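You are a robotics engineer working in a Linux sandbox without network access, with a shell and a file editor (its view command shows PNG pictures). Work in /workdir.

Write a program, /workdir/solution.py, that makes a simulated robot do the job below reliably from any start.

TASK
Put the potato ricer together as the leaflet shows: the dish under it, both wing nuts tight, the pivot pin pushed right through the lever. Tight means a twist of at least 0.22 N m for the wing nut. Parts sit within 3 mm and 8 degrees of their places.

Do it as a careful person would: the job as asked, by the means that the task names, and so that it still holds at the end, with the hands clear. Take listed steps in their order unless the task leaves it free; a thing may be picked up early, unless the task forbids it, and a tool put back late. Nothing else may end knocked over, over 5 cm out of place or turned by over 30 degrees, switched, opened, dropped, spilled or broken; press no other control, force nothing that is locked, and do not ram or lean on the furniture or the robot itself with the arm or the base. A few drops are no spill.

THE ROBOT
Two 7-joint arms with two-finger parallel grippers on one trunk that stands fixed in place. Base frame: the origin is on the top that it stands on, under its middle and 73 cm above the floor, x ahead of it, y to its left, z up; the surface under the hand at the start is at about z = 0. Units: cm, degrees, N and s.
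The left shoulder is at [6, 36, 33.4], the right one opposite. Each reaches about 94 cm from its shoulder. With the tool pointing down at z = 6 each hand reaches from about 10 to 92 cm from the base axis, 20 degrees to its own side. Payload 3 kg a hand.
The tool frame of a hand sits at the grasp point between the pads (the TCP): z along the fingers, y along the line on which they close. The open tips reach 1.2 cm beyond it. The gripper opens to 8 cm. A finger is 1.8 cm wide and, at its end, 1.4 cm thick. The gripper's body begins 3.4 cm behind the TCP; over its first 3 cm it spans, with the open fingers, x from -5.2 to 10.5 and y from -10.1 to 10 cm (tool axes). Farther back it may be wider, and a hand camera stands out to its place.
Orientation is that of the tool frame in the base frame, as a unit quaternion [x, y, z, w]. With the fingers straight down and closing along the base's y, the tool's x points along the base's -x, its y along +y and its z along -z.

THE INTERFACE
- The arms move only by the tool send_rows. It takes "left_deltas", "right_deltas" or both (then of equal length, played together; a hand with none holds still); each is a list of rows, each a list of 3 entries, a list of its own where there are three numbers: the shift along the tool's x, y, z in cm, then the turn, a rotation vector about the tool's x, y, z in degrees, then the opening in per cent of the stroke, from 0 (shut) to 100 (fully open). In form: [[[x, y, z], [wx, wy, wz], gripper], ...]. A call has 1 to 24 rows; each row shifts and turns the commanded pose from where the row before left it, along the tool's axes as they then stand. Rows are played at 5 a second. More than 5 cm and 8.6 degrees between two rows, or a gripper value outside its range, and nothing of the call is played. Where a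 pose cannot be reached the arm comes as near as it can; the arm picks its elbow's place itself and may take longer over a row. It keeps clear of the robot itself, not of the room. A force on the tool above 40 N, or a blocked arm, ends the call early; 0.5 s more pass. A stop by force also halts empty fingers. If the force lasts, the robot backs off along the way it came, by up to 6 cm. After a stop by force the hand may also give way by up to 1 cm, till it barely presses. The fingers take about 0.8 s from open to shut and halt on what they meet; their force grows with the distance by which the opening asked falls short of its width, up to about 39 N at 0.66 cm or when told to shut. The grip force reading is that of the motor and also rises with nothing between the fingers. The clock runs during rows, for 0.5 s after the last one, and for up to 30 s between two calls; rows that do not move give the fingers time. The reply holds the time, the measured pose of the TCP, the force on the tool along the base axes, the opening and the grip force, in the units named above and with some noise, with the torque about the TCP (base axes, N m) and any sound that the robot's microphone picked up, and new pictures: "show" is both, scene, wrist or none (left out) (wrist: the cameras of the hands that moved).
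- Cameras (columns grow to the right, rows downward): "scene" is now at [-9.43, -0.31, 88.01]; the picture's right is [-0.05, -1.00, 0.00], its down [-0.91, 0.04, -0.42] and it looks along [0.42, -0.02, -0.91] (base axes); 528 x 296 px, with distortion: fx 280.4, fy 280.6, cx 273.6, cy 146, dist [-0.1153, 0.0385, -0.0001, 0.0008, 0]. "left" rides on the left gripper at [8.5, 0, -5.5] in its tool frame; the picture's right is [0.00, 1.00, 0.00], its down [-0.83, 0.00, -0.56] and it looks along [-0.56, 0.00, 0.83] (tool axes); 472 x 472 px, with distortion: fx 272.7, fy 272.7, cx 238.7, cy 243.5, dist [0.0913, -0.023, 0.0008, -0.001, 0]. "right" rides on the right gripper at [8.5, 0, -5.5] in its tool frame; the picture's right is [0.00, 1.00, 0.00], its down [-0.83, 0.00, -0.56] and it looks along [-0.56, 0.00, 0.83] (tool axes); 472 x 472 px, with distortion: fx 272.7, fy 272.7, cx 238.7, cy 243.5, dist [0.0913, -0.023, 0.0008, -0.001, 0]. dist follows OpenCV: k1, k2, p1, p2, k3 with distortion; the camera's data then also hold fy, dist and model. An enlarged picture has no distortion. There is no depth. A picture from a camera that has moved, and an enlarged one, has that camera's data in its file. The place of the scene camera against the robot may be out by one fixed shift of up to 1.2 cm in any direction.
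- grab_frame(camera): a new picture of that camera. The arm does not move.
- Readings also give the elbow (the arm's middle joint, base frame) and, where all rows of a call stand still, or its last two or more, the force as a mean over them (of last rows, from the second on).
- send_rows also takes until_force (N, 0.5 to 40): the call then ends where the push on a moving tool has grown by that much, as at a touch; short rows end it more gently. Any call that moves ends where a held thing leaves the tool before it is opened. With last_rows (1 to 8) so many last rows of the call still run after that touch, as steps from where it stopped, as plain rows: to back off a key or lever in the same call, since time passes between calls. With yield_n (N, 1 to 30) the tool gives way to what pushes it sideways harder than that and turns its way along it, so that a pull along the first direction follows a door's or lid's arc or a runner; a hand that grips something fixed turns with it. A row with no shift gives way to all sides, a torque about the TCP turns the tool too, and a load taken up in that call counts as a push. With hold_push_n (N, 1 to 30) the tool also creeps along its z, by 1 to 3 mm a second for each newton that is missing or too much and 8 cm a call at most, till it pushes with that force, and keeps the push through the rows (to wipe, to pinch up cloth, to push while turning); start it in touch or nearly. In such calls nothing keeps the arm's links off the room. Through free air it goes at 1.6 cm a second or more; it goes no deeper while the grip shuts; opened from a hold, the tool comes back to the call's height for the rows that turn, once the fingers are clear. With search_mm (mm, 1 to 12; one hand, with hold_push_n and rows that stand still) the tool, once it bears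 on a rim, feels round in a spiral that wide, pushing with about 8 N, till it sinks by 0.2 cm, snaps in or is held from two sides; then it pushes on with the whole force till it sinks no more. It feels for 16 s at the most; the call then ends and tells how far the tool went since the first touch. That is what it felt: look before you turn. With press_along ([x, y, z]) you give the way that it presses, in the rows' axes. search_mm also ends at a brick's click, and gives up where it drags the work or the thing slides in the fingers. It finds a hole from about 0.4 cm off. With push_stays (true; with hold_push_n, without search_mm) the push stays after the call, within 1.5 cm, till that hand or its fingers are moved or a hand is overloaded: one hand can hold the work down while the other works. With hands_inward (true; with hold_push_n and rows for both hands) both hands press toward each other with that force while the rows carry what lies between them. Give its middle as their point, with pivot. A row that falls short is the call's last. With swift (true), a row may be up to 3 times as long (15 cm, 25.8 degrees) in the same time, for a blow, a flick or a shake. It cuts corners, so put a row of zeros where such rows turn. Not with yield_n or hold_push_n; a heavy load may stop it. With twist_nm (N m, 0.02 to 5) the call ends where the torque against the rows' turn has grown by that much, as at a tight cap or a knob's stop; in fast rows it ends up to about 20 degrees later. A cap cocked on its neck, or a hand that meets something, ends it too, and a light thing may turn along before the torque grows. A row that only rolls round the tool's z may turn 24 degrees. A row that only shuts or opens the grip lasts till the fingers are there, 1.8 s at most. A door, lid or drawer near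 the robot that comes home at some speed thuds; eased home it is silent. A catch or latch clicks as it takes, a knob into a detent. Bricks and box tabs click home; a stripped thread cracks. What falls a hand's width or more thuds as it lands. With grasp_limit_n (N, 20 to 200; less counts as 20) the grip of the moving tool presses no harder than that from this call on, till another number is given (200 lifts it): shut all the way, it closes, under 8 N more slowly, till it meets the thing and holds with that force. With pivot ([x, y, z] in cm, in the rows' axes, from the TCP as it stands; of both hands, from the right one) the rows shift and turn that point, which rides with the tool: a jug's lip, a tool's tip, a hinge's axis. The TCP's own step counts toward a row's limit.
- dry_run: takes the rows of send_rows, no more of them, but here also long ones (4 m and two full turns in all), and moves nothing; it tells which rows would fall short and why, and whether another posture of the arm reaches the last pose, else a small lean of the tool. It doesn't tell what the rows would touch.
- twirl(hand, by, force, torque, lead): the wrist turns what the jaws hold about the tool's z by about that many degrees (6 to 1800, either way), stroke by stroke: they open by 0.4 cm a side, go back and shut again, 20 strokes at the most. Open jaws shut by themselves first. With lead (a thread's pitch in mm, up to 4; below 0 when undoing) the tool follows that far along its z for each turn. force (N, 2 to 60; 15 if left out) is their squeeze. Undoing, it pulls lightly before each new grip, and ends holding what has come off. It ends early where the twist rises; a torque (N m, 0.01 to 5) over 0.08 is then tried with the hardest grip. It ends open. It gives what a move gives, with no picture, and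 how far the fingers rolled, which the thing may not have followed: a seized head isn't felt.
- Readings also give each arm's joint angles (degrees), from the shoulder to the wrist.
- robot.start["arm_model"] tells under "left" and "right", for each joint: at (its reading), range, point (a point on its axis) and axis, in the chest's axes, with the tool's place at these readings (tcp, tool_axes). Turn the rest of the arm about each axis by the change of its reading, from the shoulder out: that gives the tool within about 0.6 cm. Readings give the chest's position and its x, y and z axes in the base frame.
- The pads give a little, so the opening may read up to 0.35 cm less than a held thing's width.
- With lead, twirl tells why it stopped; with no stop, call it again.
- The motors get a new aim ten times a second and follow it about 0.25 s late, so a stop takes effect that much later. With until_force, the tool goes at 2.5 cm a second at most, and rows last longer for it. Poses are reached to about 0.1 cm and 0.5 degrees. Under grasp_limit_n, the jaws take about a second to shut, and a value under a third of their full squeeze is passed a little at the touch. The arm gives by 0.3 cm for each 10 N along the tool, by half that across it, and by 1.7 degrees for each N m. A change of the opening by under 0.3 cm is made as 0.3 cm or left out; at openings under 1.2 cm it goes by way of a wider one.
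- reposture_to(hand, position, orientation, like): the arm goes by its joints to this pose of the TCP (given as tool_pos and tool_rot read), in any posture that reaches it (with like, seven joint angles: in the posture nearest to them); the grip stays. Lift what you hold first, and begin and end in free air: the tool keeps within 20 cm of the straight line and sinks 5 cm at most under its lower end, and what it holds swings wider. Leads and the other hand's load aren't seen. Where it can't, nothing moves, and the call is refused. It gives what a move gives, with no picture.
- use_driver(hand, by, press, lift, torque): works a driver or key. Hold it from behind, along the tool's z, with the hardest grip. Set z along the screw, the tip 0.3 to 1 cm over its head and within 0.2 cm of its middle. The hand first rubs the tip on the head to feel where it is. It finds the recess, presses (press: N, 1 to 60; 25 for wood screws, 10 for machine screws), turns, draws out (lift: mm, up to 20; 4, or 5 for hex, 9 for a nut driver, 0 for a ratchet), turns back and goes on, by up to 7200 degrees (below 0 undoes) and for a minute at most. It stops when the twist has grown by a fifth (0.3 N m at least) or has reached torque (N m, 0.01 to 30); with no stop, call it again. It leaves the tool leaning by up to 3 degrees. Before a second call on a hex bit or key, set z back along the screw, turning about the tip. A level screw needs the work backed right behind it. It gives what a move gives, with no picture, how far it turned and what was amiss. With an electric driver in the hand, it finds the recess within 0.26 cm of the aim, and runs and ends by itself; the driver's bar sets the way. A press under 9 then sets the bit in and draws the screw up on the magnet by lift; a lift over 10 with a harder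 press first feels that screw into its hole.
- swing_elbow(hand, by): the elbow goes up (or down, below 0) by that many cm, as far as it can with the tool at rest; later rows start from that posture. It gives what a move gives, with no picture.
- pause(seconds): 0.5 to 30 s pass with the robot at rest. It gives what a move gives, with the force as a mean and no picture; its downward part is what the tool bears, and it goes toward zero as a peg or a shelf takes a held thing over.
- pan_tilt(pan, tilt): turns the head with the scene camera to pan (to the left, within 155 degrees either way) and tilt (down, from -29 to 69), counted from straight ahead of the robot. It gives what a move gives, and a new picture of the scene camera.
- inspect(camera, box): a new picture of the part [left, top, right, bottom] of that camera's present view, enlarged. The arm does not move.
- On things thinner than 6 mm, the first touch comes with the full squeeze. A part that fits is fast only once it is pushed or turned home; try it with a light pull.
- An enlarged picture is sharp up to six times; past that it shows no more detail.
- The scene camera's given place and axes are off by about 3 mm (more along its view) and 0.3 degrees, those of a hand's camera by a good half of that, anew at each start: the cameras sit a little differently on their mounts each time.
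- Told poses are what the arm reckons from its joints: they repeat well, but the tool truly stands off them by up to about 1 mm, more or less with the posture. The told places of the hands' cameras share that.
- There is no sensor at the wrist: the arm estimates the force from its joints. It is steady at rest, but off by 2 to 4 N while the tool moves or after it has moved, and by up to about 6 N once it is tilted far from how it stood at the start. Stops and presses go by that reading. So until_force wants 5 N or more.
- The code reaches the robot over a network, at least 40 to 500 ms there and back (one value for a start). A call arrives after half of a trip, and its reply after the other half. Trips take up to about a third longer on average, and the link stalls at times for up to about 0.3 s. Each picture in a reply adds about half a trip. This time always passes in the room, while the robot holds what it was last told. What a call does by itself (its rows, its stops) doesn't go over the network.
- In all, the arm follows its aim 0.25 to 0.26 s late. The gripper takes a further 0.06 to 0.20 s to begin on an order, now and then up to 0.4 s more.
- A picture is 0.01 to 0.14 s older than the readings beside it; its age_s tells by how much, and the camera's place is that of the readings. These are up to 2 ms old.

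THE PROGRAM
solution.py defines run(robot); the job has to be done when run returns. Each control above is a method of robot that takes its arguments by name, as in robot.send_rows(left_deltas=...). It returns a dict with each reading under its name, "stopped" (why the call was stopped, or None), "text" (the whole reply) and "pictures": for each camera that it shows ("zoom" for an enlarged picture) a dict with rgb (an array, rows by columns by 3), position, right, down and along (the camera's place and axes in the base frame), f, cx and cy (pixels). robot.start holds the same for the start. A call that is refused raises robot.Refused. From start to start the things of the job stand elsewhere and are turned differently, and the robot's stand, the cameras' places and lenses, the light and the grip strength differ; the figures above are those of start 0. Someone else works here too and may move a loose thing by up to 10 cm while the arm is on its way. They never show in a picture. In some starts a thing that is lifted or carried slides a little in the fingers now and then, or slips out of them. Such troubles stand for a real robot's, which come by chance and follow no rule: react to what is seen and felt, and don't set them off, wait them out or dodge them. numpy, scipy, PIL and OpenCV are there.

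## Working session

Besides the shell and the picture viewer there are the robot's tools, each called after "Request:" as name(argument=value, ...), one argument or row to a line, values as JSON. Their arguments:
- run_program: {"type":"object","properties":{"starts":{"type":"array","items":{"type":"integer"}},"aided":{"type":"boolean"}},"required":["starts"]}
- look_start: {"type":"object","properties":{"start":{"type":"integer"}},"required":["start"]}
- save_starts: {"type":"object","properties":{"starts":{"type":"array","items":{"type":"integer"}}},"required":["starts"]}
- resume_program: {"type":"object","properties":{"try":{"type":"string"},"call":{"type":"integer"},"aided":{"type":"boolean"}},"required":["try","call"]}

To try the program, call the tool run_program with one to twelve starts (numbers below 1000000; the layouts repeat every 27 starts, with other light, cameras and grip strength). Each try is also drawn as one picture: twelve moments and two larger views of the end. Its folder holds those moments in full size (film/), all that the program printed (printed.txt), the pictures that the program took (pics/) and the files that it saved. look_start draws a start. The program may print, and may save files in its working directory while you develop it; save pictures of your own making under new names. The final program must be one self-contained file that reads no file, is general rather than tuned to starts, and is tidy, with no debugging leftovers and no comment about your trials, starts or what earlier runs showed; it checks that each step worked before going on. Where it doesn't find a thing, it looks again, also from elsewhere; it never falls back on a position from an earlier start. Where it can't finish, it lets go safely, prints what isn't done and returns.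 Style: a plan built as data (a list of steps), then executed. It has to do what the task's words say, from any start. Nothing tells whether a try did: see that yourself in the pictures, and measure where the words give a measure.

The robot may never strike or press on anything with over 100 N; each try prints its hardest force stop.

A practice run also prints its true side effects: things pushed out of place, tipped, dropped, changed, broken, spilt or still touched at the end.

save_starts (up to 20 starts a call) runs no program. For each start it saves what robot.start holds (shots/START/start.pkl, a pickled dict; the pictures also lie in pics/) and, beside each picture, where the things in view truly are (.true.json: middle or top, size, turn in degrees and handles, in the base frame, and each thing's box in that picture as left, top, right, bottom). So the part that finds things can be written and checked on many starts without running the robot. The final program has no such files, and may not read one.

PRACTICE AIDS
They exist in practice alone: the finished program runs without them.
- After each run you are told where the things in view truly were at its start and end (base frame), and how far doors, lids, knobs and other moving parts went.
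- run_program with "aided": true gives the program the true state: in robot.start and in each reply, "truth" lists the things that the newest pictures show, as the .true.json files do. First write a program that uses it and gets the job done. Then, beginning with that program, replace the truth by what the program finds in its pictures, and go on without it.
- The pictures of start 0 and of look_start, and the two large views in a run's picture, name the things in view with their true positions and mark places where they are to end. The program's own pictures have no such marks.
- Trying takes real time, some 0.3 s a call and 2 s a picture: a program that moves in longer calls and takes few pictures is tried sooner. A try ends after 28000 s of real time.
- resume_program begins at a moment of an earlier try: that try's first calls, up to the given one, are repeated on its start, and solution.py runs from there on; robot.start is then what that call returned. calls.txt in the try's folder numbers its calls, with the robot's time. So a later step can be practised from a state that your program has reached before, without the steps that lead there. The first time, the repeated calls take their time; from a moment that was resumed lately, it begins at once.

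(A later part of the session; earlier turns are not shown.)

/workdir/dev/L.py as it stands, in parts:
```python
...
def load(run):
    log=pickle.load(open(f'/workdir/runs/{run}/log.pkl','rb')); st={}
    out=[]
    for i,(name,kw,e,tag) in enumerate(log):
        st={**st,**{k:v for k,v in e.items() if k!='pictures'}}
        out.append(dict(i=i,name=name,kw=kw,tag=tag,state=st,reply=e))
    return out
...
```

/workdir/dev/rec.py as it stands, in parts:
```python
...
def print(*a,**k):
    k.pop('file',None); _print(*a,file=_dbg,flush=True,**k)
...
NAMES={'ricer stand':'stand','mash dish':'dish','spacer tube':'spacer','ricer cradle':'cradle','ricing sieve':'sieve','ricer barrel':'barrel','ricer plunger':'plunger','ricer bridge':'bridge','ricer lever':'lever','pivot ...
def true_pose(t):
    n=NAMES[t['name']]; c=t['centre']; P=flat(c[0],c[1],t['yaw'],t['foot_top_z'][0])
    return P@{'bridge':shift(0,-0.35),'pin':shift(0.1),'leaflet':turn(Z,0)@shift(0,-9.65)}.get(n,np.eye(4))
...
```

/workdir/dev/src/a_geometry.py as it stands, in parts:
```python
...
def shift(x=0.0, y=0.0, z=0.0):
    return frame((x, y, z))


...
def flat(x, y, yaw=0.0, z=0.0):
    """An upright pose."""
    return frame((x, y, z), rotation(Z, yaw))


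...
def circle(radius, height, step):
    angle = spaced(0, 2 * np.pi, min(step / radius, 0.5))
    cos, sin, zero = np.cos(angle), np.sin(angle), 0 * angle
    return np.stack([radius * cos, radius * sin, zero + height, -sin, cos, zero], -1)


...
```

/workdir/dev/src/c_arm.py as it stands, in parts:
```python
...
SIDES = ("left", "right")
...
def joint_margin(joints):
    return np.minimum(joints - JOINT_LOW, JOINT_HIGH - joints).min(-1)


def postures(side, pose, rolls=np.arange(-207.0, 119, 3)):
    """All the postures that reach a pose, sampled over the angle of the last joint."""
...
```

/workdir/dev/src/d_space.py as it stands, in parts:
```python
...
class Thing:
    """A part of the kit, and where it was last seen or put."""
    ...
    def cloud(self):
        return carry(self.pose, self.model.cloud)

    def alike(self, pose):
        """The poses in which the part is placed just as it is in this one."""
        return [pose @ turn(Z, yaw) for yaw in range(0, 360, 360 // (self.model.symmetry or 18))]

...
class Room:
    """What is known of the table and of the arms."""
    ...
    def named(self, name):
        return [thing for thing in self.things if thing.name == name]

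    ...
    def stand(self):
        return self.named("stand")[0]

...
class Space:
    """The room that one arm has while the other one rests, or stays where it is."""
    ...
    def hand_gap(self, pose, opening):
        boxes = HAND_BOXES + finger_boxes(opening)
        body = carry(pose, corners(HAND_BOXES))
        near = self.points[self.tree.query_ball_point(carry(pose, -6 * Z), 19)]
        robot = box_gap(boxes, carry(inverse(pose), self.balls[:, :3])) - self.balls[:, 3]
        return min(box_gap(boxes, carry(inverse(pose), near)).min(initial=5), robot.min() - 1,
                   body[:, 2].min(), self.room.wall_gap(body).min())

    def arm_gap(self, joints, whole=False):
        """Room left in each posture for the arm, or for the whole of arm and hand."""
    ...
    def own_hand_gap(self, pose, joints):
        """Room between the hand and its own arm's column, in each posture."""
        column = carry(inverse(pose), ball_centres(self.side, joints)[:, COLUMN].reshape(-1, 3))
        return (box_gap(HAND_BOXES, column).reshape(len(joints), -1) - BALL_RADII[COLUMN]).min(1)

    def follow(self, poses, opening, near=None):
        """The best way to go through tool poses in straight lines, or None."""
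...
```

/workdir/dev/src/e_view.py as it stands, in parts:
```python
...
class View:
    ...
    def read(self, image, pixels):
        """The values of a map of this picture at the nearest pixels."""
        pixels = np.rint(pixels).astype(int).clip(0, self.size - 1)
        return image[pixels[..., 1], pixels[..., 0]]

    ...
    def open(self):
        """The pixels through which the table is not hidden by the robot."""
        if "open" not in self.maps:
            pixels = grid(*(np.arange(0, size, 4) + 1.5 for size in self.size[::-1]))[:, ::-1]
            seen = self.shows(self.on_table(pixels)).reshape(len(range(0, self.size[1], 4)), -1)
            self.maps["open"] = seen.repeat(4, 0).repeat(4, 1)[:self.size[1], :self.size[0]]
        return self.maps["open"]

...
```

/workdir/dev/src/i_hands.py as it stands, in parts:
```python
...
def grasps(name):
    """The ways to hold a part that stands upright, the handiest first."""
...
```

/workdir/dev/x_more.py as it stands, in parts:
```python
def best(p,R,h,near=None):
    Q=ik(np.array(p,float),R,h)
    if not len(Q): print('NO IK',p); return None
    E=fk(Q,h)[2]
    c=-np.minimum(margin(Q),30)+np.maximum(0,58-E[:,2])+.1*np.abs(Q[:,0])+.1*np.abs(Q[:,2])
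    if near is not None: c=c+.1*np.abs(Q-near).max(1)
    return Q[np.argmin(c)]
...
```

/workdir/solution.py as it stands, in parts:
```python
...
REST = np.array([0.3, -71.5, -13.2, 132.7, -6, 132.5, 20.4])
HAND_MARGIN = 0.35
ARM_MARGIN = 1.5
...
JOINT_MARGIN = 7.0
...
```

```bash
cd /workdir && cat dev/src/j_job.py dev/rec.py dev/plansim.py dev/fake.py dev/layouts.py
```

```text
# ---------------------------------------------------------------- the steps

Site = namedtuple("Site", "cost post path in_way")
Stroke = namedtuple("Stroke", "cost side way")
THREAD_PITCH = 0.125
TRIES = 5


def trail(pose, post, goal):
    """The poses that the stand goes through when it is drawn by one post, trailing on its far edge."""
    lead, tail, poses = carry(pose, post * X), carry(pose, -np.sign(post) * 9.5 * X), [pose]
    for point in np.linspace(lead, goal, 2 + int(length(goal - lead) / 2))[1:]:
        heading = unit(point - tail)
        tail = point - heading * (POST + 9.5)
        along = heading * np.sign(post)
        poses.append(flat(*(point - heading * POST)[:2], np.degrees(np.arctan2(along[1], along[0]))))
    return poses


def footprint(path):
    plate = grid(np.linspace(-9.5, 9.5, 14), np.linspace(-5.75, 5.75, 9), [0])
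    return np.vstack([carry(pose, plate) for pose in path])


class Job:
    """The steps of the assembly."""

    def __init__(self, robot):
        self.room = Room()
        self.body = Body(robot, self.room)
        self.arms = {side: Arm(self.body, side) for side in SIDES}
        self.eyes = Eyes(self.body, self.arms)
        self.hands = Hands(self.room, self.arms, self.eyes)

    def get_ready(self):
        """Take the hands up and out of the way, and check their cameras."""
        for side, arm in self.arms.items():
            out = (arm.pose[:3, 3] - SHOULDER * MIRROR[side]) * (1, 1, 0)
            raised = shift(z=40 - arm.pose[2, 3]) @ arm.pose
            arm.attempt(raised, frame(unit(out) * min(0, 45 - length(out))) @ raised)
        for arm in sorted(self.arms.values(), key=lambda each: abs(each.pose[1, 3])):
            arm.rest()
            arm.calibrate()

    def survey(self):
        self.eyes.survey()

    def sites(self):
        """The places to which the stand could be drawn, the best first."""
        stand, found = self.room.stand, []
        fixed = cKDTree(np.vstack([self.room.clutter, MAST[:5, :3]]
                                  + [each.cloud() for each in self.room.named("leaflet")])[:, :2])
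        for post, bend, distance in itertools.product((-POST, POST), range(-40, 41, 10), range(0, 40, 2)):
            goal = carry(stand.pose, post * X + np.sign(post) * distance * rotation(Z, bend) @ X)
            path = trail(stand.pose, post, goal) if distance else [stand.pose]
            swept = cKDTree(footprint(path)[:, :2])
            if not distance or fixed.query(swept.data)[0].min() > 3:
                in_way = [each for each in self.room.loose()
                          if distance and swept.query(each.cloud()[:, :2])[0].min() < 1.6]
                x = path[-1][0, 3]
                cost = (reach_penalty(carry(path[-1], np.outer((-POST, POST), X))).sum() + 4 * len(in_way)
                        + 1.5 * max(0, 25 - x, x - 31) + abs(bend) / 20 + distance / 20)
                found.append(Site(cost, post, path, in_way))
        return sorted(found, key=lambda site: site.cost)

    def place_stand(self):
        """Draw the stand to where both hands can work on it, clearing its way first."""
        stand = self.room.stand
        if self.hands.holder():
            self.hands.put_aside(self.hands.holder().held)
        for _ in range(12):
            site = self.sites()[0]
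            print("site", round(site.cost, 1), site.path[-1][:2, 3], round(yaw_of(site.path[-1])), [each.name for each in site.in_way])  # DEBUG
            if site.in_way:
                nearest = min(site.in_way, key=lambda each: length(each.pose[:2, 3] - site.path[-1][:2, 3]))
                self.hands.put_aside(nearest, footprint([shift(x, y) @ pose for pose in site.path
                                                         for x, y in ((-2, 0), (2, 0), (0, -2), (0, 2))]))
            elif self.draw_stand(site):
                stand.pose = stand.nearest(stand.pose, self.room.named("leaflet")[0].pose @ turn(Z, 0))
                return
        raise Trouble("the stand could not be brought within reach")

    def draw_stand(self, site):
        """Take the stand by a stud and draw it along; False if it first turns out to stand elsewhere."""
        stand, options = self.room.stand, []
        for side, flip, pitch in itertools.product(SIDES, (90, 270), PITCHES[:5]):
            grip = shift(site.post, 0, STUD_HEIGHT - 0.8) @ turn(Z, flip) @ DOWN @ turn(Y, pitch)
            poses = [shift(z=7) @ stand.pose @ grip] + [pose @ grip for pose in site.path[::3] + site.path[-1:]]
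            way = Space(self.room, side, [stand]).follow(poses, 3.5)
            options.append(way and Carry(way.cost + (pitch / 10) ** 2, side, Grasp(0, grip, 0.75, 3.5), way))
        plan = cheapest(options)
        if plan is None:
            raise Trouble("no hand reaches the stand")
        arm, expected = self.arms[plan.side], stand.pose
        self.arms[other(arm.side)].rest()
        arm.opening = plan.grasp.opening
        arm.enter(plan.way, len(plan.way.poses) - 1)
        self.eyes.locate(arm, stand)
        if apart(expected, stand.pose)[0] > 2:
            return False
        if len(site.path) > 1:
            change = stand.pose @ inverse(expected)
            end = stand.pose @ plan.grasp.pose
            arm.move(shift(z=7) @ end)
            self.hands.close_on(arm, stand, plan.grasp, end)
            path = [change @ pose for pose in site.path]
            arm.attempt(*[shift(z=0.8) @ pose @ plan.grasp.pose for pose in path], path[-1] @ plan.grasp.pose, stride=1)
            stand.pose = level(arm.pose @ inverse(plan.grasp.pose))
            arm.grip(plan.grasp.opening)
            arm.withdraw()
            self.eyes.locate(arm, stand)
            return apart(path[-1], stand.pose)[0] < 4
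        return True

    def guide(self, name, seat):
        """What to aim by: a part of the assembly, or the tops of the posts."""
        if name == "post":
            return Thing(name, self.room.stand.pose @ shift(*seat[:2, 3]))
        return Thing(name, self.room.stand.pose) if name == "posts" else self.room.named(name)[0]

    def next_part(self, name, seat):
        holder, place = self.hands.holder(), carry(self.room.stand.pose, seat[:3, 3])
        return holder.held if holder else min((each for each in self.room.loose() if each.name == name),
                                              key=lambda each: length(each.pose[:3, 3] - place))

    def fit_part(self, name, seat, entry, guide, fall=0.0, tilt=2.0):
        """Lower a part on to its seat; it first meets the others at the height of entry, and may slide the last bit."""
        stand, thing = self.room.stand, self.next_part(name, seat)
        release = shift(z=fall) @ seat
        depth = entry - release[2, 3]
        arm = self.hands.fetch(thing, Goal(thing.alike(stand.pose @ release), depth + 2.2))
        for _ in range(3):
            hover = arm.pose
            self.eyes.gauge_hold(arm)
            self.eyes.gauge_stand(arm, self.guide(guide, seat))
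            if self.hands.lower(arm, stand.pose @ release, depth) < 0.25:
                self.hands.let_go(arm, stand.pose @ seat)
                self.eyes.check_seat(arm, thing, tilt)
                thing.fitted = True
                return
            arm.move(shift(z=hover[2, 3] - arm.pose[2, 3]) @ arm.pose, stride=1)
        raise Trouble(f"the {name} does not go down to its seat")

    def tighten(self, post):
        """Turn the wing nut on a post down, half a turn at a time, until it is tight."""
        stand = self.room.stand
        nut = min(self.room.named("nut"), key=lambda each: length(each.pose[:2, 3] - (stand.pose @ post)[:2, 3]))
        grasp, options = grasps("nut")[0], []
        for side, yaw in itertools.product(SIDES, range(0, 360, 20)):
            first = nut.pose @ turn(Z, yaw) @ grasp.pose
            poses = [shift(z=7) @ first] + [first @ turn(Z, roll) for roll in range(0, 211, 30)]
            way = Space(self.room, side, [nut]).follow(poses, 4.8, self.room.joints[side])
            options.append(way and Stroke(way.cost, side, way))
        plan = cheapest(options)
        if plan is None:
            raise Trouble("no hand can turn the wing nut")
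        arm, first = self.arms[plan.side], plan.way.poses[1]
        self.arms[other(arm.side)].rest()
        arm.opening = 4.8
        arm.enter(plan.way, len(plan.way.poses) - 1)
        arm.move(shift(z=4) @ first)
        self.eyes.gauge_nut(arm, nut)
        roll = yaw_of(inverse(first) @ nut.pose @ grasp.pose) % 180
        end = frame(carry(nut.pose, grasp.pose[:3, 3]), first[:3, :3])
        arm.move(*[shift(z=4) @ end @ turn(Z, angle) for angle in (roll / 2, roll)])
        self.hands.close_on(arm, nut, grasp, end @ turn(Z, roll))
        for count in range(24):
            stopped = arm.roll(180 - roll, 22.5, THREAD_PITCH, twist_nm=0.3)
            print("stroke", count, stopped, arm.pose[:3, 3], arm.reading("moment"), arm.reading("wrist_force"), arm.width)  # DEBUG
            if stopped:
                arm.roll(-15, 5)
                tight = arm.roll(45, 2.5, twist_nm=0.5)
                self.body.call("pause", seconds=0.5)  # DEBUG
                print("top up", tight, arm.reading("moment"), arm.width)  # DEBUG
                if tight:
                    arm.roll(-15, 5)
                    arm.grip(4.8)
                    self.body.call("pause", seconds=0.5)  # DEBUG
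                    print("free", arm.reading("moment"))  # DEBUG
                    arm.move(shift(z=4) @ arm.pose, stride=1)
                    self.eyes.gauge_nut(arm, nut)
                    return
            roll = (yaw_of(inverse(end) @ arm.pose) + 45) % 360 - 45
            arm.grip(4.8)
            if roll > 150:
                arm.roll(-180, 22.5)
                roll -= 180
            arm.grip(0)
        raise Trouble("the wing nut does not get tight")

    def push_pin(self):
        """Push the pin through the bridge's cheeks and the lever's eye."""
        bridge, seat = self.room.named("bridge")[0], PIVOT @ shift(1.17, 0, -1)
        pin = self.next_part("pin", seat)
        arm = self.hands.fetch(pin, Goal([bridge.pose @ seat @ shift(3)], 2.5))
        for _ in range(3):
            hover = arm.pose
            self.eyes.gauge_hold(arm)
            self.eyes.gauge_stand(arm, bridge)
            end = bridge.pose @ seat @ inverse(arm.hold)
            start, beyond = (frame(bridge.pose[:3, 0] * out) @ end for out in (2.9, -0.3))
            arm.move(start, stride=1)
            arm.attempt(start, beyond, stride=0.15, until_force=TOUCH)
            short = (arm.pose - end)[:3, 3] @ bridge.pose[:3, 0]
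            print("pin", short, arm.reading("wrist_force"))  # DEBUG
            if short < 1.2:
                self.hands.let_go(arm, bridge.pose @ seat @ shift(short))
                self.eyes.check_seat(arm, pin, 2)
                pin.fitted = True
                return
            arm.move(start, hover, stride=1)
        raise Trouble("the pin does not go into its hole")

    def clear_hands(self):
        for arm in self.arms.values():
            arm.rest()

    def perform(self, action, arguments):
        """Do one step, beginning it anew after trouble."""
        for left in range(TRIES - 1, -1, -1):
            try:
                return action(self, **arguments)
            except Trouble as trouble:
                if not left:
                    raise
                print(f"Trying again: {trouble}.")
                for arm in self.arms.values():
                    with contextlib.suppress(Trouble):
                        if not arm.held:
                            arm.grip(max(arm.opening, arm.width + 2))
                        arm.withdraw()

    def give_up(self):
        """Put down what is held, and take the hands away."""
        with contextlib.suppress(Trouble):
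            if self.hands.holder():
                self.hands.put_aside(self.hands.holder().held)
        with contextlib.suppress(Trouble):
            self.clear_hands()


# ---------------------------------------------------------------- the plan

Step = namedtuple("Step", "title action arguments")


def fitting(title, name, seat, entry, guide, **more):
    return Step(title, Job.fit_part, dict(name=name, seat=seat, entry=entry, guide=guide, **more))


PLAN = [
    Step("get ready", Job.get_ready, {}),
    Step("find the parts", Job.survey, {}),
    Step("set the stand within reach", Job.place_stand, {}),
    fitting("put the dish in its ring", "dish", shift(z=1.5), 1.8, "stand"),
    fitting("slip on the first spacer", "spacer", POSTS[0] @ shift(z=1.5), STUD_HEIGHT, "post", fall=9.3),
    fitting("slip on the second spacer", "spacer", POSTS[1] @ shift(z=1.5), STUD_HEIGHT, "post", fall=9.3),
    fitting("slide the cradle down the posts", "cradle", shift(z=7.0), STUD_HEIGHT, "posts"),
    fitting("put the sieve in the cradle", "sieve", shift(z=7.3), 8.0, "cradle"),
    fitting("put the barrel in the sieve", "barrel", shift(z=7.6), 9.3, "sieve"),
    fitting("put the plunger in the barrel", "plunger", shift(z=7.6), 13.6, "barrel"),
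    fitting("put the bridge on the posts", "bridge", shift(z=SHOULDER_HEIGHT), 18.5, "posts", tilt=6.0),
    fitting("put on the first wing nut", "nut", POSTS[0] @ shift(z=17.55), STUD_HEIGHT, "post"),
    Step("tighten the first wing nut", Job.tighten, dict(post=POSTS[0])),
    fitting("put on the second wing nut", "nut", POSTS[1] @ shift(z=17.55), STUD_HEIGHT, "post"),
    Step("tighten the second wing nut", Job.tighten, dict(post=POSTS[1])),
    fitting("lay the lever in the bridge", "lever", shift(z=SHOULDER_HEIGHT) @ PIVOT @ inverse(LEVER_EYE), 20.6, "bridge"),
    Step("push the pivot pin through", Job.push_pin, {}),
    Step("take the hands away", Job.clear_hands, {}),
]


def run(robot):
    job = Job(robot)
    for index, step in enumerate(PLAN):
        print("==", step.title, job.body.readings["time"], mark())  # DEBUG
        try:
            job.perform(step.action, step.arguments)
        except Trouble as trouble:
            job.give_up()
            print(f"Stopped because {trouble}. Not done: {'; '.join(each.title for each in PLAN[index:])}.")
            return
    print("The potato ricer is put together.")

# ==== DEV ONLY ====
import pickle, time as _time, traceback
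_dbg=open('dbg.txt','w'); _print=print
def print(*a,**k):
    k.pop('file',None); _print(*a,file=_dbg,flush=True,**k)
np.set_printoptions(precision=2, suppress=True, linewidth=200)
NAMES={'ricer stand':'stand','mash dish':'dish','spacer tube':'spacer','ricer cradle':'cradle','ricing sieve':'sieve','ricer barrel':'barrel','ricer plunger':'plunger','ricer bridge':'bridge','ricer lever':'lever','pivot pin':'pin','wing nut':'nut','ricer leaflet':'leaflet'}
def true_pose(t):
    n=NAMES[t['name']]; c=t['centre']; P=flat(c[0],c[1],t['yaw'],t['foot_top_z'][0])
    return P@{'bridge':shift(0,-0.35),'pin':shift(0.1),'leaflet':turn(Z,0)@shift(0,-9.65)}.get(n,np.eye(4))
class Rec:
    def __init__(s,robot):
        s.tag=''; s.r=robot; s.start=robot.start; s.Refused=robot.Refused; s.log=[]; s.truth=[]; s.add('start',{},robot.start); s.tag=''
    def add(s,name,kw,r):
        e={k:v for k,v in r.items() if k!='pictures'}
        e['pictures']={c:{k:(cv2.imencode('.png',v)[1] if k=='rgb' else v) for k,v in p.items()} for c,p in (r.get('pictures') or {}).items()}
        s.log.append((name,kw,e,getattr(s,'tag','')))
        for t in r.get('truth') or []:
            if t['name'] not in NAMES: continue
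            same=[u for u in s.truth if u['name']==t['name']]
            if t['name'] in('spacer tube','wing nut'):
                same.sort(key=lambda u:length(np.subtract(u['centre'],t['centre'])))
                if len(same)<2 and same and length(np.subtract(same[0]['centre'],t['centre']))>1: same=[]
            if same: s.truth.remove(same[0])
            s.truth.append(t)
    def __getattr__(s,name):
        def f(**kw):
            try: r=getattr(s.r,name)(**kw)
            except s.Refused as e:
                s.log.append((name,kw,{'refused':str(e)},s.tag)); print('   #%d REFUSED'%(len(s.log)-1),name,e); raise
            s.add(name,kw,r)
            odd=[l for l in r.get('text','').split('\n') if not l.startswith(('left_','right_','chest','head pan','time','right joints','left joints','stops so far','taken','stopped in')) and l.strip() and 'of its own' not in l]
            if r.get('stopped') or odd: print('   #%d'%(len(s.log)-1),name,(r.get('stopped') or '')[:90],'|'.join(odd)[:200])
            return r
        return f
    def save(s): pickle.dump(s.log,open('log.pkl','wb'))
REC=[]
def mark(): return '#%d cpu %.0f'%(len(REC[0].log)-1,_time.process_time()) if REC else ''
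def note(label,thing,score):
    ts=[t for e in (REC[0].log[-1][2],) for t in e.get('truth') or [] if NAMES.get(t['name'])==thing.name] if REC else []
    if not ts: print('  ',label,thing.name,'%.2f'%score,thing.pose[:3,3],round(yaw_of(thing.pose),1),'tilt %.1f'%tilt_of(thing.pose),mark()); return
    t=min(ts,key=lambda t:length(np.subtract(t['centre'],thing.pose[:3,3]))); P=true_pose(t); sy=thing.model.symmetry
    print('  ',label,thing.name,'%.2f'%score,'err',(thing.pose-P)[:3,3],'yaw %.1f'%((yaw_of(thing.pose)-yaw_of(P)+180/sy)%(360/sy)-180/sy) if sy else '','tilt %.1f/%s'%(tilt_of(thing.pose),t['tilt']),mark())
work=run
def run(robot):
    rec=Rec(robot); REC[:]=[rec]
    try: work(rec)
    except Exception: print(traceback.format_exc()); _print(traceback.format_exc()[-300:])
    rec.save()
def sync(rec,room):
    room.things=[Thing(NAMES[t['name']],true_pose(t)) for t in rec.truth]
"""runs the whole plan on the kinematic stand-in, with perfect sight"""
import os,sys,io,time,traceback; os.chdir('/workdir/tmp'); os.environ['OMP_NUM_THREADS']=os.environ['OPENBLAS_NUM_THREADS']='1'
exec(open('/workdir/dev/fake.py').read())
from multiprocessing import Pool
LAY=pickle.load(open('layouts.pkl','rb'))
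def sim(n):
    G={}; exec(''.join(open(f).read() for f in sorted(glob.glob('/workdir/dev/src/*.py')))+open('/workdir/dev/rec.py').read(),G)
    out=io.StringIO(); G['print']=lambda *a,**k:print(*a,file=out); E=G['Eyes']; A=G['Arm']; F=Fake(G,n)
    def survey(s):
        R=s.room; R.things=[G['Thing'](G['NAMES'][t['name']],G['true_pose'](t)) for t in LAY[n] if t['name'] in G['NAMES']]
        P=[np.array([[-50,0,0.]])]
        for t in LAY[n]:
            if t['name'] not in G['NAMES'] and 'leaflet' not in t['name']:
                P.append(G['carry'](G['flat'](*t['centre'][:2],t['yaw']),G['grid'](*[np.arange(-x/2-1,x/2+1.5) for x in t['size'][:2]],[0])))
        if R.stand.pose[1,3]>0: P.append(G['grid'](np.arange(18,50.),np.arange(-60,-21.),[0]))
        P=np.vstack(P); R.clutter=np.vstack([P+[0,0,h] for h in(7,5,3,1)])
        c=G['grid'](np.arange(-10,76.),np.arange(-90,91.),[0]); R.unusable=np.vstack([P,c[(np.hypot(c[:,0]+1,abs(c[:,1])-35)<13)|(c[:,0]<-8)]])
    E.survey=survey
    for m in('locate','gauge_hold','gauge_stand','gauge_nut','check_seat'): setattr(E,m,lambda *a:None)
    A.calibrate=lambda s:None
    A.width=property(lambda s:max(s.opening,s.grasp.width if s.grasp else 0))
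    roll=A.roll; cnt=[0]
    def r2(s,*a,**k):
        roll(s,*a,**k); cnt[0]+='twist_nm' in k; return cnt[0]%4 in(3,0) and 'twist_nm' in k
    A.roll=r2; t0=time.time()
    try: G['work'](F)
    except Exception: print(traceback.format_exc(),file=out)
    open(f'plan{n}.txt','w').write(out.getvalue()); T=out.getvalue().split('\n')
    return f'{n} cpu {time.time()-t0:.0f} sim {F.t:.0f} '+[l for l in T if l.startswith('site')][0]+' '+' '.join('%s%s%s%s'%(w[1][:3],w[2][0].upper(),w[3].split('.')[0],'' if w[4] in('0.0','None') else '/'+w[4].split('.')[0]) for w in[l.split() for l in T if l.startswith('plan')])+''.join('\n    '+l[:150] for l in T if l.startswith(('Try','Stop')) or 'Error' in l)
if __name__=='__main__':
    for r in Pool(2).imap(sim,list(map(int,sys.argv[1:]))): print(r,flush=True)
"""kinematic stand-in for the robot, for planner tests"""
import pickle,json,glob,numpy as np
def load(): 
    G={}; exec(compile(open('/workdir/solution.py').read(),'solution.py','exec'),G); return G
class Refused(Exception): pass
class Fake:
    Refused=Refused
    def __init__(s,G,n):
        s.G=G; s.start=pickle.load(open(f'/workdir/shots/{n}/start.pkl','rb')); T={}
        for f in sorted(glob.glob(f'/workdir/shots/{n}/pics/*.true.json')):
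            for t in json.load(open(f))['things']: T[(t['name'],tuple(t['centre']))]=t
        s.start['truth']=list(T.values()); s.q={h:np.array(s.start[h+'_joint angles']) for h in('left','right')}; s.t=0; s.w={'left':8,'right':8}
    def reply(s):
        r=dict(time=s.t,stopped=None,text='',pictures={'zoom':s.start['pictures']['left'],'scene':s.start['pictures']['scene']})
        for h,q in s.q.items():
            T=s.G['tool_pose'](h,q); r.update({h+'_tool_pos':T[:3,3].tolist(),h+'_tool_rot':s.G['Rotation'].from_matrix(T[:3,:3]).as_quat().tolist(),h+'_joint angles':q.tolist(),h+'_gripper_width':s.w[h]})
        return r
    def send_rows(s,**kw):
        for h in s.q:
            T=s.G['tool_pose'](h,s.q[h])
            for row in kw.get(h+'_deltas',[]):
                T=T@s.G['twist'](np.r_[row[0],row[1]]); Q=s.G['postures'](h,T,s.q[h][6]+np.arange(-30,30,.25)); s.t+=.2; s.w[h]=row[2]*.08
                if len(Q): s.q[h]=Q[np.linalg.norm(Q-s.q[h],axis=1).argmin()]
        s.t+=.8; return s.reply()
    def reposture_to(s,hand,like,**kw):
        s.t+=1+np.abs(s.q[hand]-like).max()/40; s.q[hand]=np.array(like); return s.reply()
    def __getattr__(s,n): return lambda **kw:s.reply()
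"""collects the first known place of everything, for each layout"""
import glob,json,pickle,re,numpy as np
L={}
def add(n,t):
    T=L.setdefault(n%27,[]); same=[u for u in T if u['name']==t['name']]
    if len(same)>=(2 if t['name'] in('spacer tube','wing nut') else 1 if 'ricer' in t['name'] or t['name'] in('mash dish','ricing sieve','pivot pin') else 9): return
    if all(np.linalg.norm(np.subtract(u['centre'],t['centre']))>1.5 for u in same): T.append(t)
for f in sorted(glob.glob('/workdir/shots/*/pics/*.true.json')):
    for t in json.load(open(f))['things']: add(int(f.split('/')[3]),t)
for f in sorted(glob.glob('/workdir/runs/0[1-9]*/log.pkl')):
    if int(f.split('/')[3][:3])<18: continue
    for name,kw,e,tag in pickle.load(open(f,'rb')):
        if name=='send_rows' and any(r[2]==0 for k in kw if k.endswith('deltas') for r in kw[k]): break
        for t in e.get('truth') or []: add(int(re.search(r'start(\d+)',f).group(1)),t)
pickle.dump(L,open('/workdir/tmp/layouts.pkl','wb'))
K=['ricer stand','mash dish','spacer tube','ricer cradle','ricing sieve','ricer barrel','ricer plunger','ricer bridge','ricer lever','pivot pin','wing nut','ricer leaflet']
print({n:sum(t['name'] in K for t in T) for n,T in sorted(L.items())})
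```

```bash
cd /workdir && python3 -c "import matplotlib; print(matplotlib.__version__)" ; cat > tmp/laydraw.py <<'EOF'
import os,sys,pickle,glob,numpy as np,cv2
os.chdir('/workdir/tmp')
G={}; exec(''.join(open(f).read() for f in sorted(glob.glob('/workdir/dev/src/*.py')))+open('/workdir/dev/rec.py').read(),G)
LAY=pickle.load(open('layouts.pkl','rb'))
S=3.0
def px(p): return np.c_[(80-p[...,1].ravel())*S,(70-p[...,0].ravel())*S].astype(int)
ims=[]
col=dict(stand=(0,0,200),dish=(220,120,0),spacer=(0,0,0),cradle=(80,80,255),sieve=(120,120,120),barrel=(60,160,60),plunger=(160,0,160),bridge=(0,120,255),nut=(200,200,0),lever=(60,60,60),pin=(0,180,220),leaflet=(200,200,200))
for n in map(int,sys.argv[1:]):
    im=np.full((int(85*S),int(160*S),3),255,np.uint8)
    for s in(-36,36):
        c=tuple(px(np.array([6.,s,0]))[0]); cv2.circle(im,c,int(10*S),(150,150,150),1); cv2.circle(im,c,int(32*S),(150,220,150),1); cv2.circle(im,c,int(78*S),(150,220,150),1)
    cv2.circle(im,tuple(px(np.zeros(3))[0]),int(5*S),(0,0,0),1)
    for t in LAY[n]:
        if t['name'] in G['NAMES']:
            th=G['Thing'](G['NAMES'][t['name']],G['true_pose'](t))
            for p in px(th.cloud()): cv2.circle(im,tuple(p),1,col[th.name],-1)
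        else:
            cv2.circle(im,tuple(px(np.array(t['centre']))[0]),int(max(t['size'][:2])/2*S),(180,220,255),1)
    cv2.putText(im,str(n),(5,20),0,.7,(0,0,0),2); cv2.rectangle(im,(0,0),im.shape[1::-1],(0,0,0),1); ims.append(im)
while len(ims)%3: ims.append(0*ims[0])
cv2.imwrite('lay.png',np.vstack([np.hstack(ims[i:i+3]) for i in range(0,len(ims),3)]))
EOF
python3 tmp/laydraw.py 0 3 5 6 7 9 10 16 19 26 4 8 11 12 14
```

```text
Traceback (most recent call last):
  File "<string>", line 1, in <module>
    import matplotlib; print(matplotlib.__version__)
    ^^^^^^^^^^^^^^^^^
ModuleNotFoundError: No module named 'matplotlib'
```

View /workdir/tmp/lay.png

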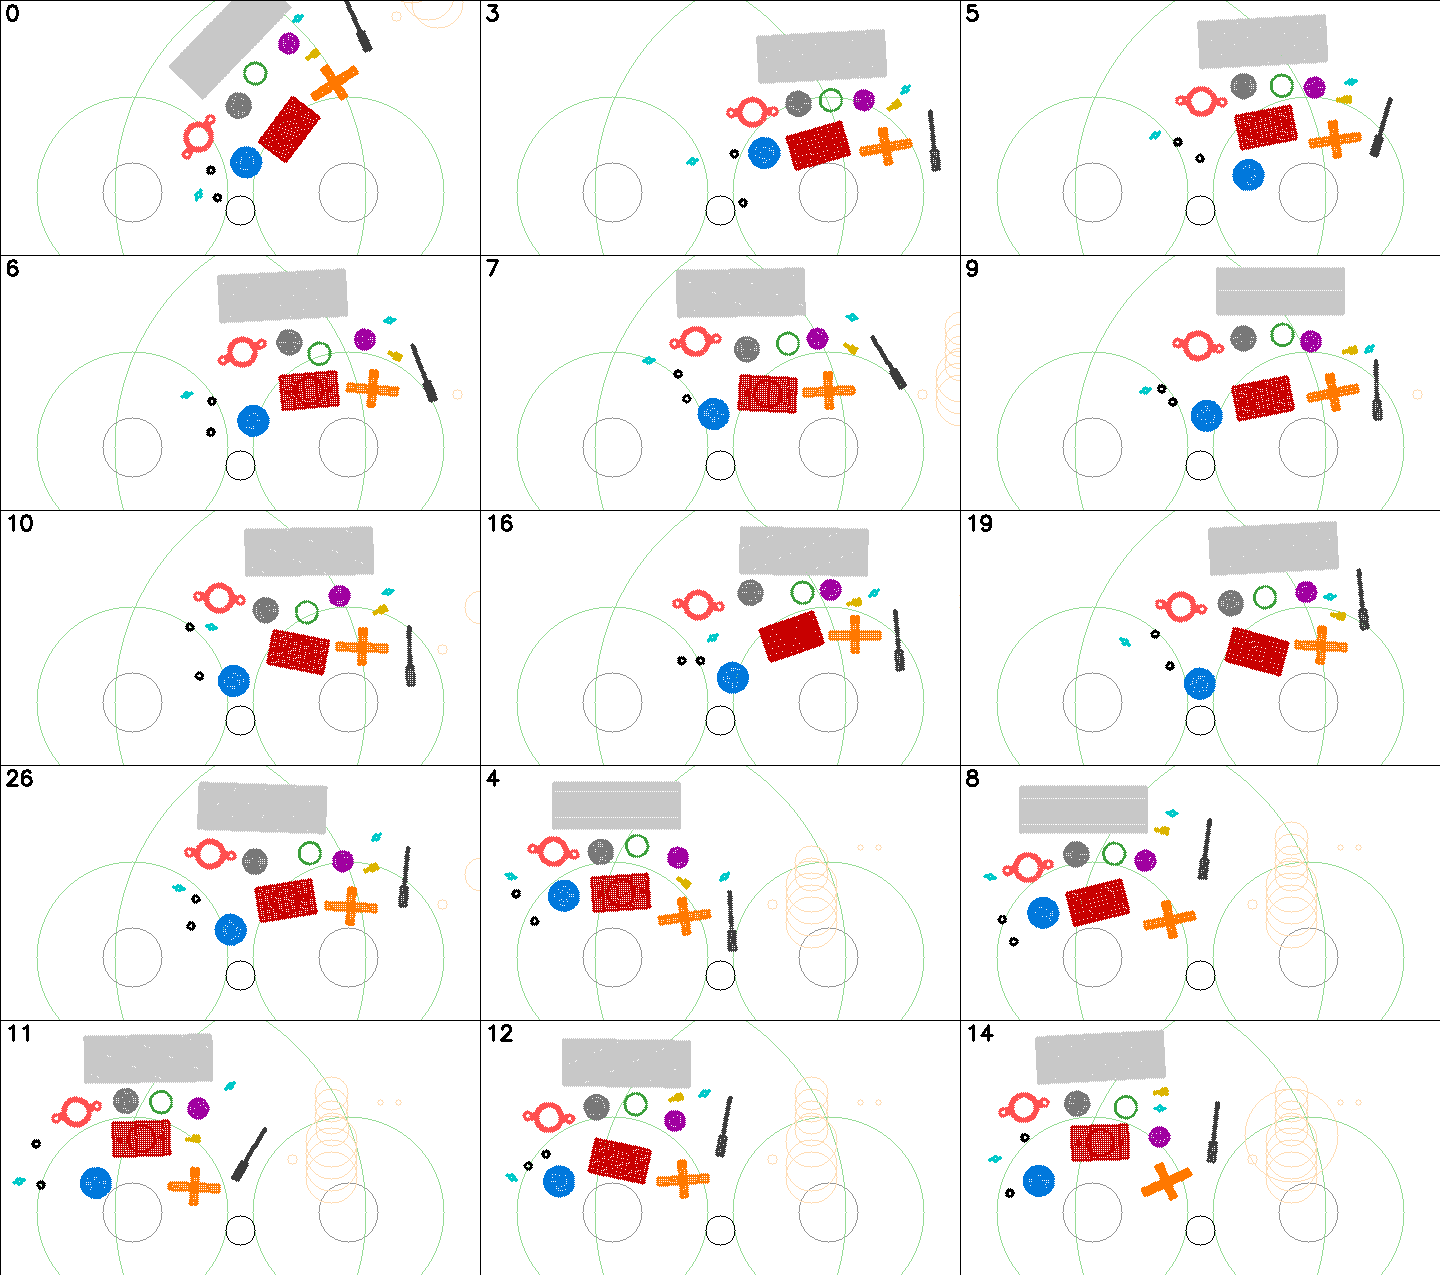

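```bash
cd /workdir && cat > tmp/why.py <<'EOF'
import os,sys,pickle,glob,numpy as np,collections
os.chdir('/workdir/tmp')
exec(''.join(open(f).read() for f in sorted(glob.glob('/workdir/dev/src/*.py')))+open('/workdir/dev/rec.py').read().replace("def print(","def noprint("))
LAY=pickle.load(open('layouts.pkl','rb'))
def room(n):
    R=Room(); R.things=[Thing(NAMES[t['name']],true_pose(t)) for t in LAY[n] if t['name'] in NAMES]; R.joints={s:REST for s in SIDES}; return R
def why(sp,poses,opening):
    out=[]
    for pose in poses:
        Q=postures(sp.side,pose)
        if not len(Q): return 'noIK'
        m=joint_margin(Q)
        if m.max()<JOINT_MARGIN: return 'limit'
        h=sp.hand_gap(pose,opening)
        if h<HAND_MARGIN: return 'hand'
        Q=Q[m>JOINT_MARGIN]; g=sp.arm_gap(Q); o=sp.own_hand_gap(pose,Q)
        if g.max()<ARM_MARGIN: return 'arm'
        if np.minimum(g,o).max()<ARM_MARGIN: return 'own'
    return 'ok' if sp.follow(poses,opening) else 'chain'
def report(R,th):
    for side in SIDES:
        sp=Space(R,side,[th]); C=collections.Counter(); best=[]
        for g in grasps(th.name):
            hover=max(5.5,th.cloud()[:,2].max()+5.5-(th.pose@g.pose)[2,3])
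            for p in th.alike(th.pose):
                e=p@g.pose; w=why(sp,[shift(z=hover)@e,e],g.opening); C[w]+=1
                if w=='ok':
                    way=sp.follow([shift(z=hover)@e,e],g.opening); best.append((round(way.cost+g.cost),round(g.cost),way.posture.round().tolist(),round(joint_margin(way.posture)),round(float(sp.arm_gap(way.posture[None])[0]),1),round(sp.hand_gap(e,g.opening),1)))
        print(th.name,th.pose[:2,3].round(),side,dict(C),sorted(best)[:1])
if __name__=='__main__':
    for a in sys.argv[1:]:
        n,name=a.split(':'); R=room(int(n)); print('layout',n)
        if name.endswith('*'): name=name[:-1]; R.things=[t for t in R.things if t.name in(name,'stand','leaflet','lever','pin','nut')]; R.stand.pose=flat(27,0,90)
        for th in R.named(name): report(R,th)
EOF
python3 tmp/why.py 0:spacer 3:spacer 7:bridge 7:bridge* 26:bridge* 5:bridge* 4:dish 11:dish 19:dish 5:dish
```

```text
layout 0
spacer [4. 8.] left {'limit': 30, 'hand': 92, 'noIK': 4} []
spacer [4. 8.] right {'hand': 119, 'arm': 7} []
spacer [13. 10.] left {'hand': 68, 'ok': 18, 'arm': 14, 'limit': 18, 'chain': 6, 'noIK': 2} [(18, 2, [-8.0, 6.0, 62.0, 158.0, -148.0, -13.0, 90.0], 16, 5.4, np.float64(4.0))]
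spacer [13. 10.] right {'hand': 78, 'arm': 14, 'chain': 1, 'ok': 33} [(6, 0, [-1.0, 52.0, 78.0, 139.0, -70.0, 55.0, -120.0], 35, 4.6, np.float64(2.8))]
layout 3
spacer [ 2. -8.] left {'hand': 122, 'arm': 4} []
spacer [ 2. -8.] right {'limit': 28, 'hand': 93, 'arm': 1, 'noIK': 4} []
spacer [19. -5.] left {'hand': 64, 'ok': 54, 'chain': 1, 'arm': 7} [(4, 2, [15.0, 14.0, 52.0, 145.0, 1.0, 35.0, -129.0], 29, 5.9, np.float64(1.4))]
spacer [19. -5.] right {'hand': 64, 'ok': 55, 'chain': 1, 'arm': 4, 'limit': 2} [(11, 8, [-0.0, 12.0, 62.0, 148.0, -2.0, 54.0, -159.0], 26, 8.7, np.float64(1.7))]
layout 7
bridge [ 25. -36.] left {'hand': 12, 'arm': 1, 'noIK': 6} []
bridge [ 25. -36.] right {'limit': 9, 'hand': 2, 'arm': 5, 'own': 3} []
layout 7
bridge [ 25. -36.] left {'hand': 12, 'arm': 1, 'noIK': 6} []
bridge [ 25. -36.] right {'limit': 9, 'arm': 6, 'own': 4} []
layout 26
bridge [ 23. -37.] left {'hand': 12, 'arm': 1, 'noIK': 6} []
bridge [ 23. -37.] right {'limit': 15, 'own': 4} []
layout 5
bridge [ 23. -45.] left {'noIK': 11, 'hand': 8} []
bridge [ 23. -45.] right {'arm': 4, 'limit': 7, 'chain': 2, 'ok': 2, 'hand': 2, 'own': 2} [(38, 23, [43.0, 53.0, -84.0, 157.0, 60.0, 96.0, -21.0], 17, 7.0, np.float64(0.8))]
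layout 4
dish [26. 52.] left {'ok': 75, 'hand': 92, 'arm': 16, 'limit': 46, 'chain': 1, 'noIK': 18, 'own': 4} [(14, 0, [42.0, -51.0, -93.0, 158.0, -65.0, 63.0, -48.0], 16, 6.1, np.float64(3.1))]
dish [26. 52.] right {'noIK': 215, 'hand': 37} []
layout 11
dish [16. 48.] left {'limit': 116, 'own': 13, 'noIK': 76, 'hand': 22, 'ok': 19, 'arm': 6} [(31, 0, [-77.0, 6.0, -13.0, 162.0, -154.0, -24.0, -75.0], 9, 7.7, np.float64(4.5))]
dish [16. 48.] right {'noIK': 160, 'hand': 88, 'arm': 4} []
layout 19
dish [12.  0.] left {'hand': 230, 'arm': 7, 'ok': 9, 'limit': 6} [(10, 2, [8.0, 27.0, 64.0, 143.0, -18.0, 43.0, -84.0], 31, 3.2, np.float64(1.3))]
dish [12.  0.] right {'hand': 231, 'arm': 7, 'ok': 8, 'limit': 6} [(10, 2, [-2.0, 51.0, 75.0, 139.0, -47.0, 60.0, -72.0], 35, 5.2, np.float64(0.5))]
layout 5
dish [ 12. -16.] left {'ok': 11, 'hand': 201, 'arm': 39, 'chain': 1} [(8, 0, [12.0, 32.0, 57.0, 141.0, -49.0, 19.0, -105.0], 33, 5.2, np.float64(0.6))]
dish [ 12. -16.] right {'ok': 9, 'limit': 79, 'arm': 23, 'hand': 82, 'noIK': 53, 'own': 5, 'chain': 1} [(27, 8, [-31.0, 54.0, 87.0, 159.0, -57.0, 82.0, -174.0], 15, 6.1, np.float64(1.8))]
```

```bash
cd /workdir && ls runs | tail -30 | tr '\n' ' '; ls runs/018_start3* runs/018_start3*/film | head -50
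```

```text
010_start7 011_start7 012_start11 013_start11 014_start10 015_start1 015_start2 015_start3 015_start4 015_start5 015_start6 016_start11 017_start11 018_start27 018_start30 018_start31 018_start34 018_start35 018_start38 018_start39 018_start41 019_start31 019_start38 019_start39 020_start34 020_start38 021_start34 021_start38 021_start39 021_start41 runs/018_start30:
calls.txt
film
film.png
log.pkl
pics
printed.txt
solution.py

runs/018_start30/film:
00_0s.png
01_10s.png
02_17s.png
03_29s.png
04_40s.png
05_46s.png
06_57s.png
07_62s.png
08_75s.png
09_87s.png
10_95s.png
11_106s.png

runs/018_start31:
calls.txt
film
film.png
log.pkl
pics
printed.txt
solution.py

runs/018_start31/film:
00_0s.png
01_12s.png
02_18s.png
03_29s.png
04_41s.png
05_49s.png
06_62s.png
07_68s.png
08_81s.png
09_91s.png
10_97s.png
11_108s.png

runs/018_start34:
calls.txt
film
film.png
```

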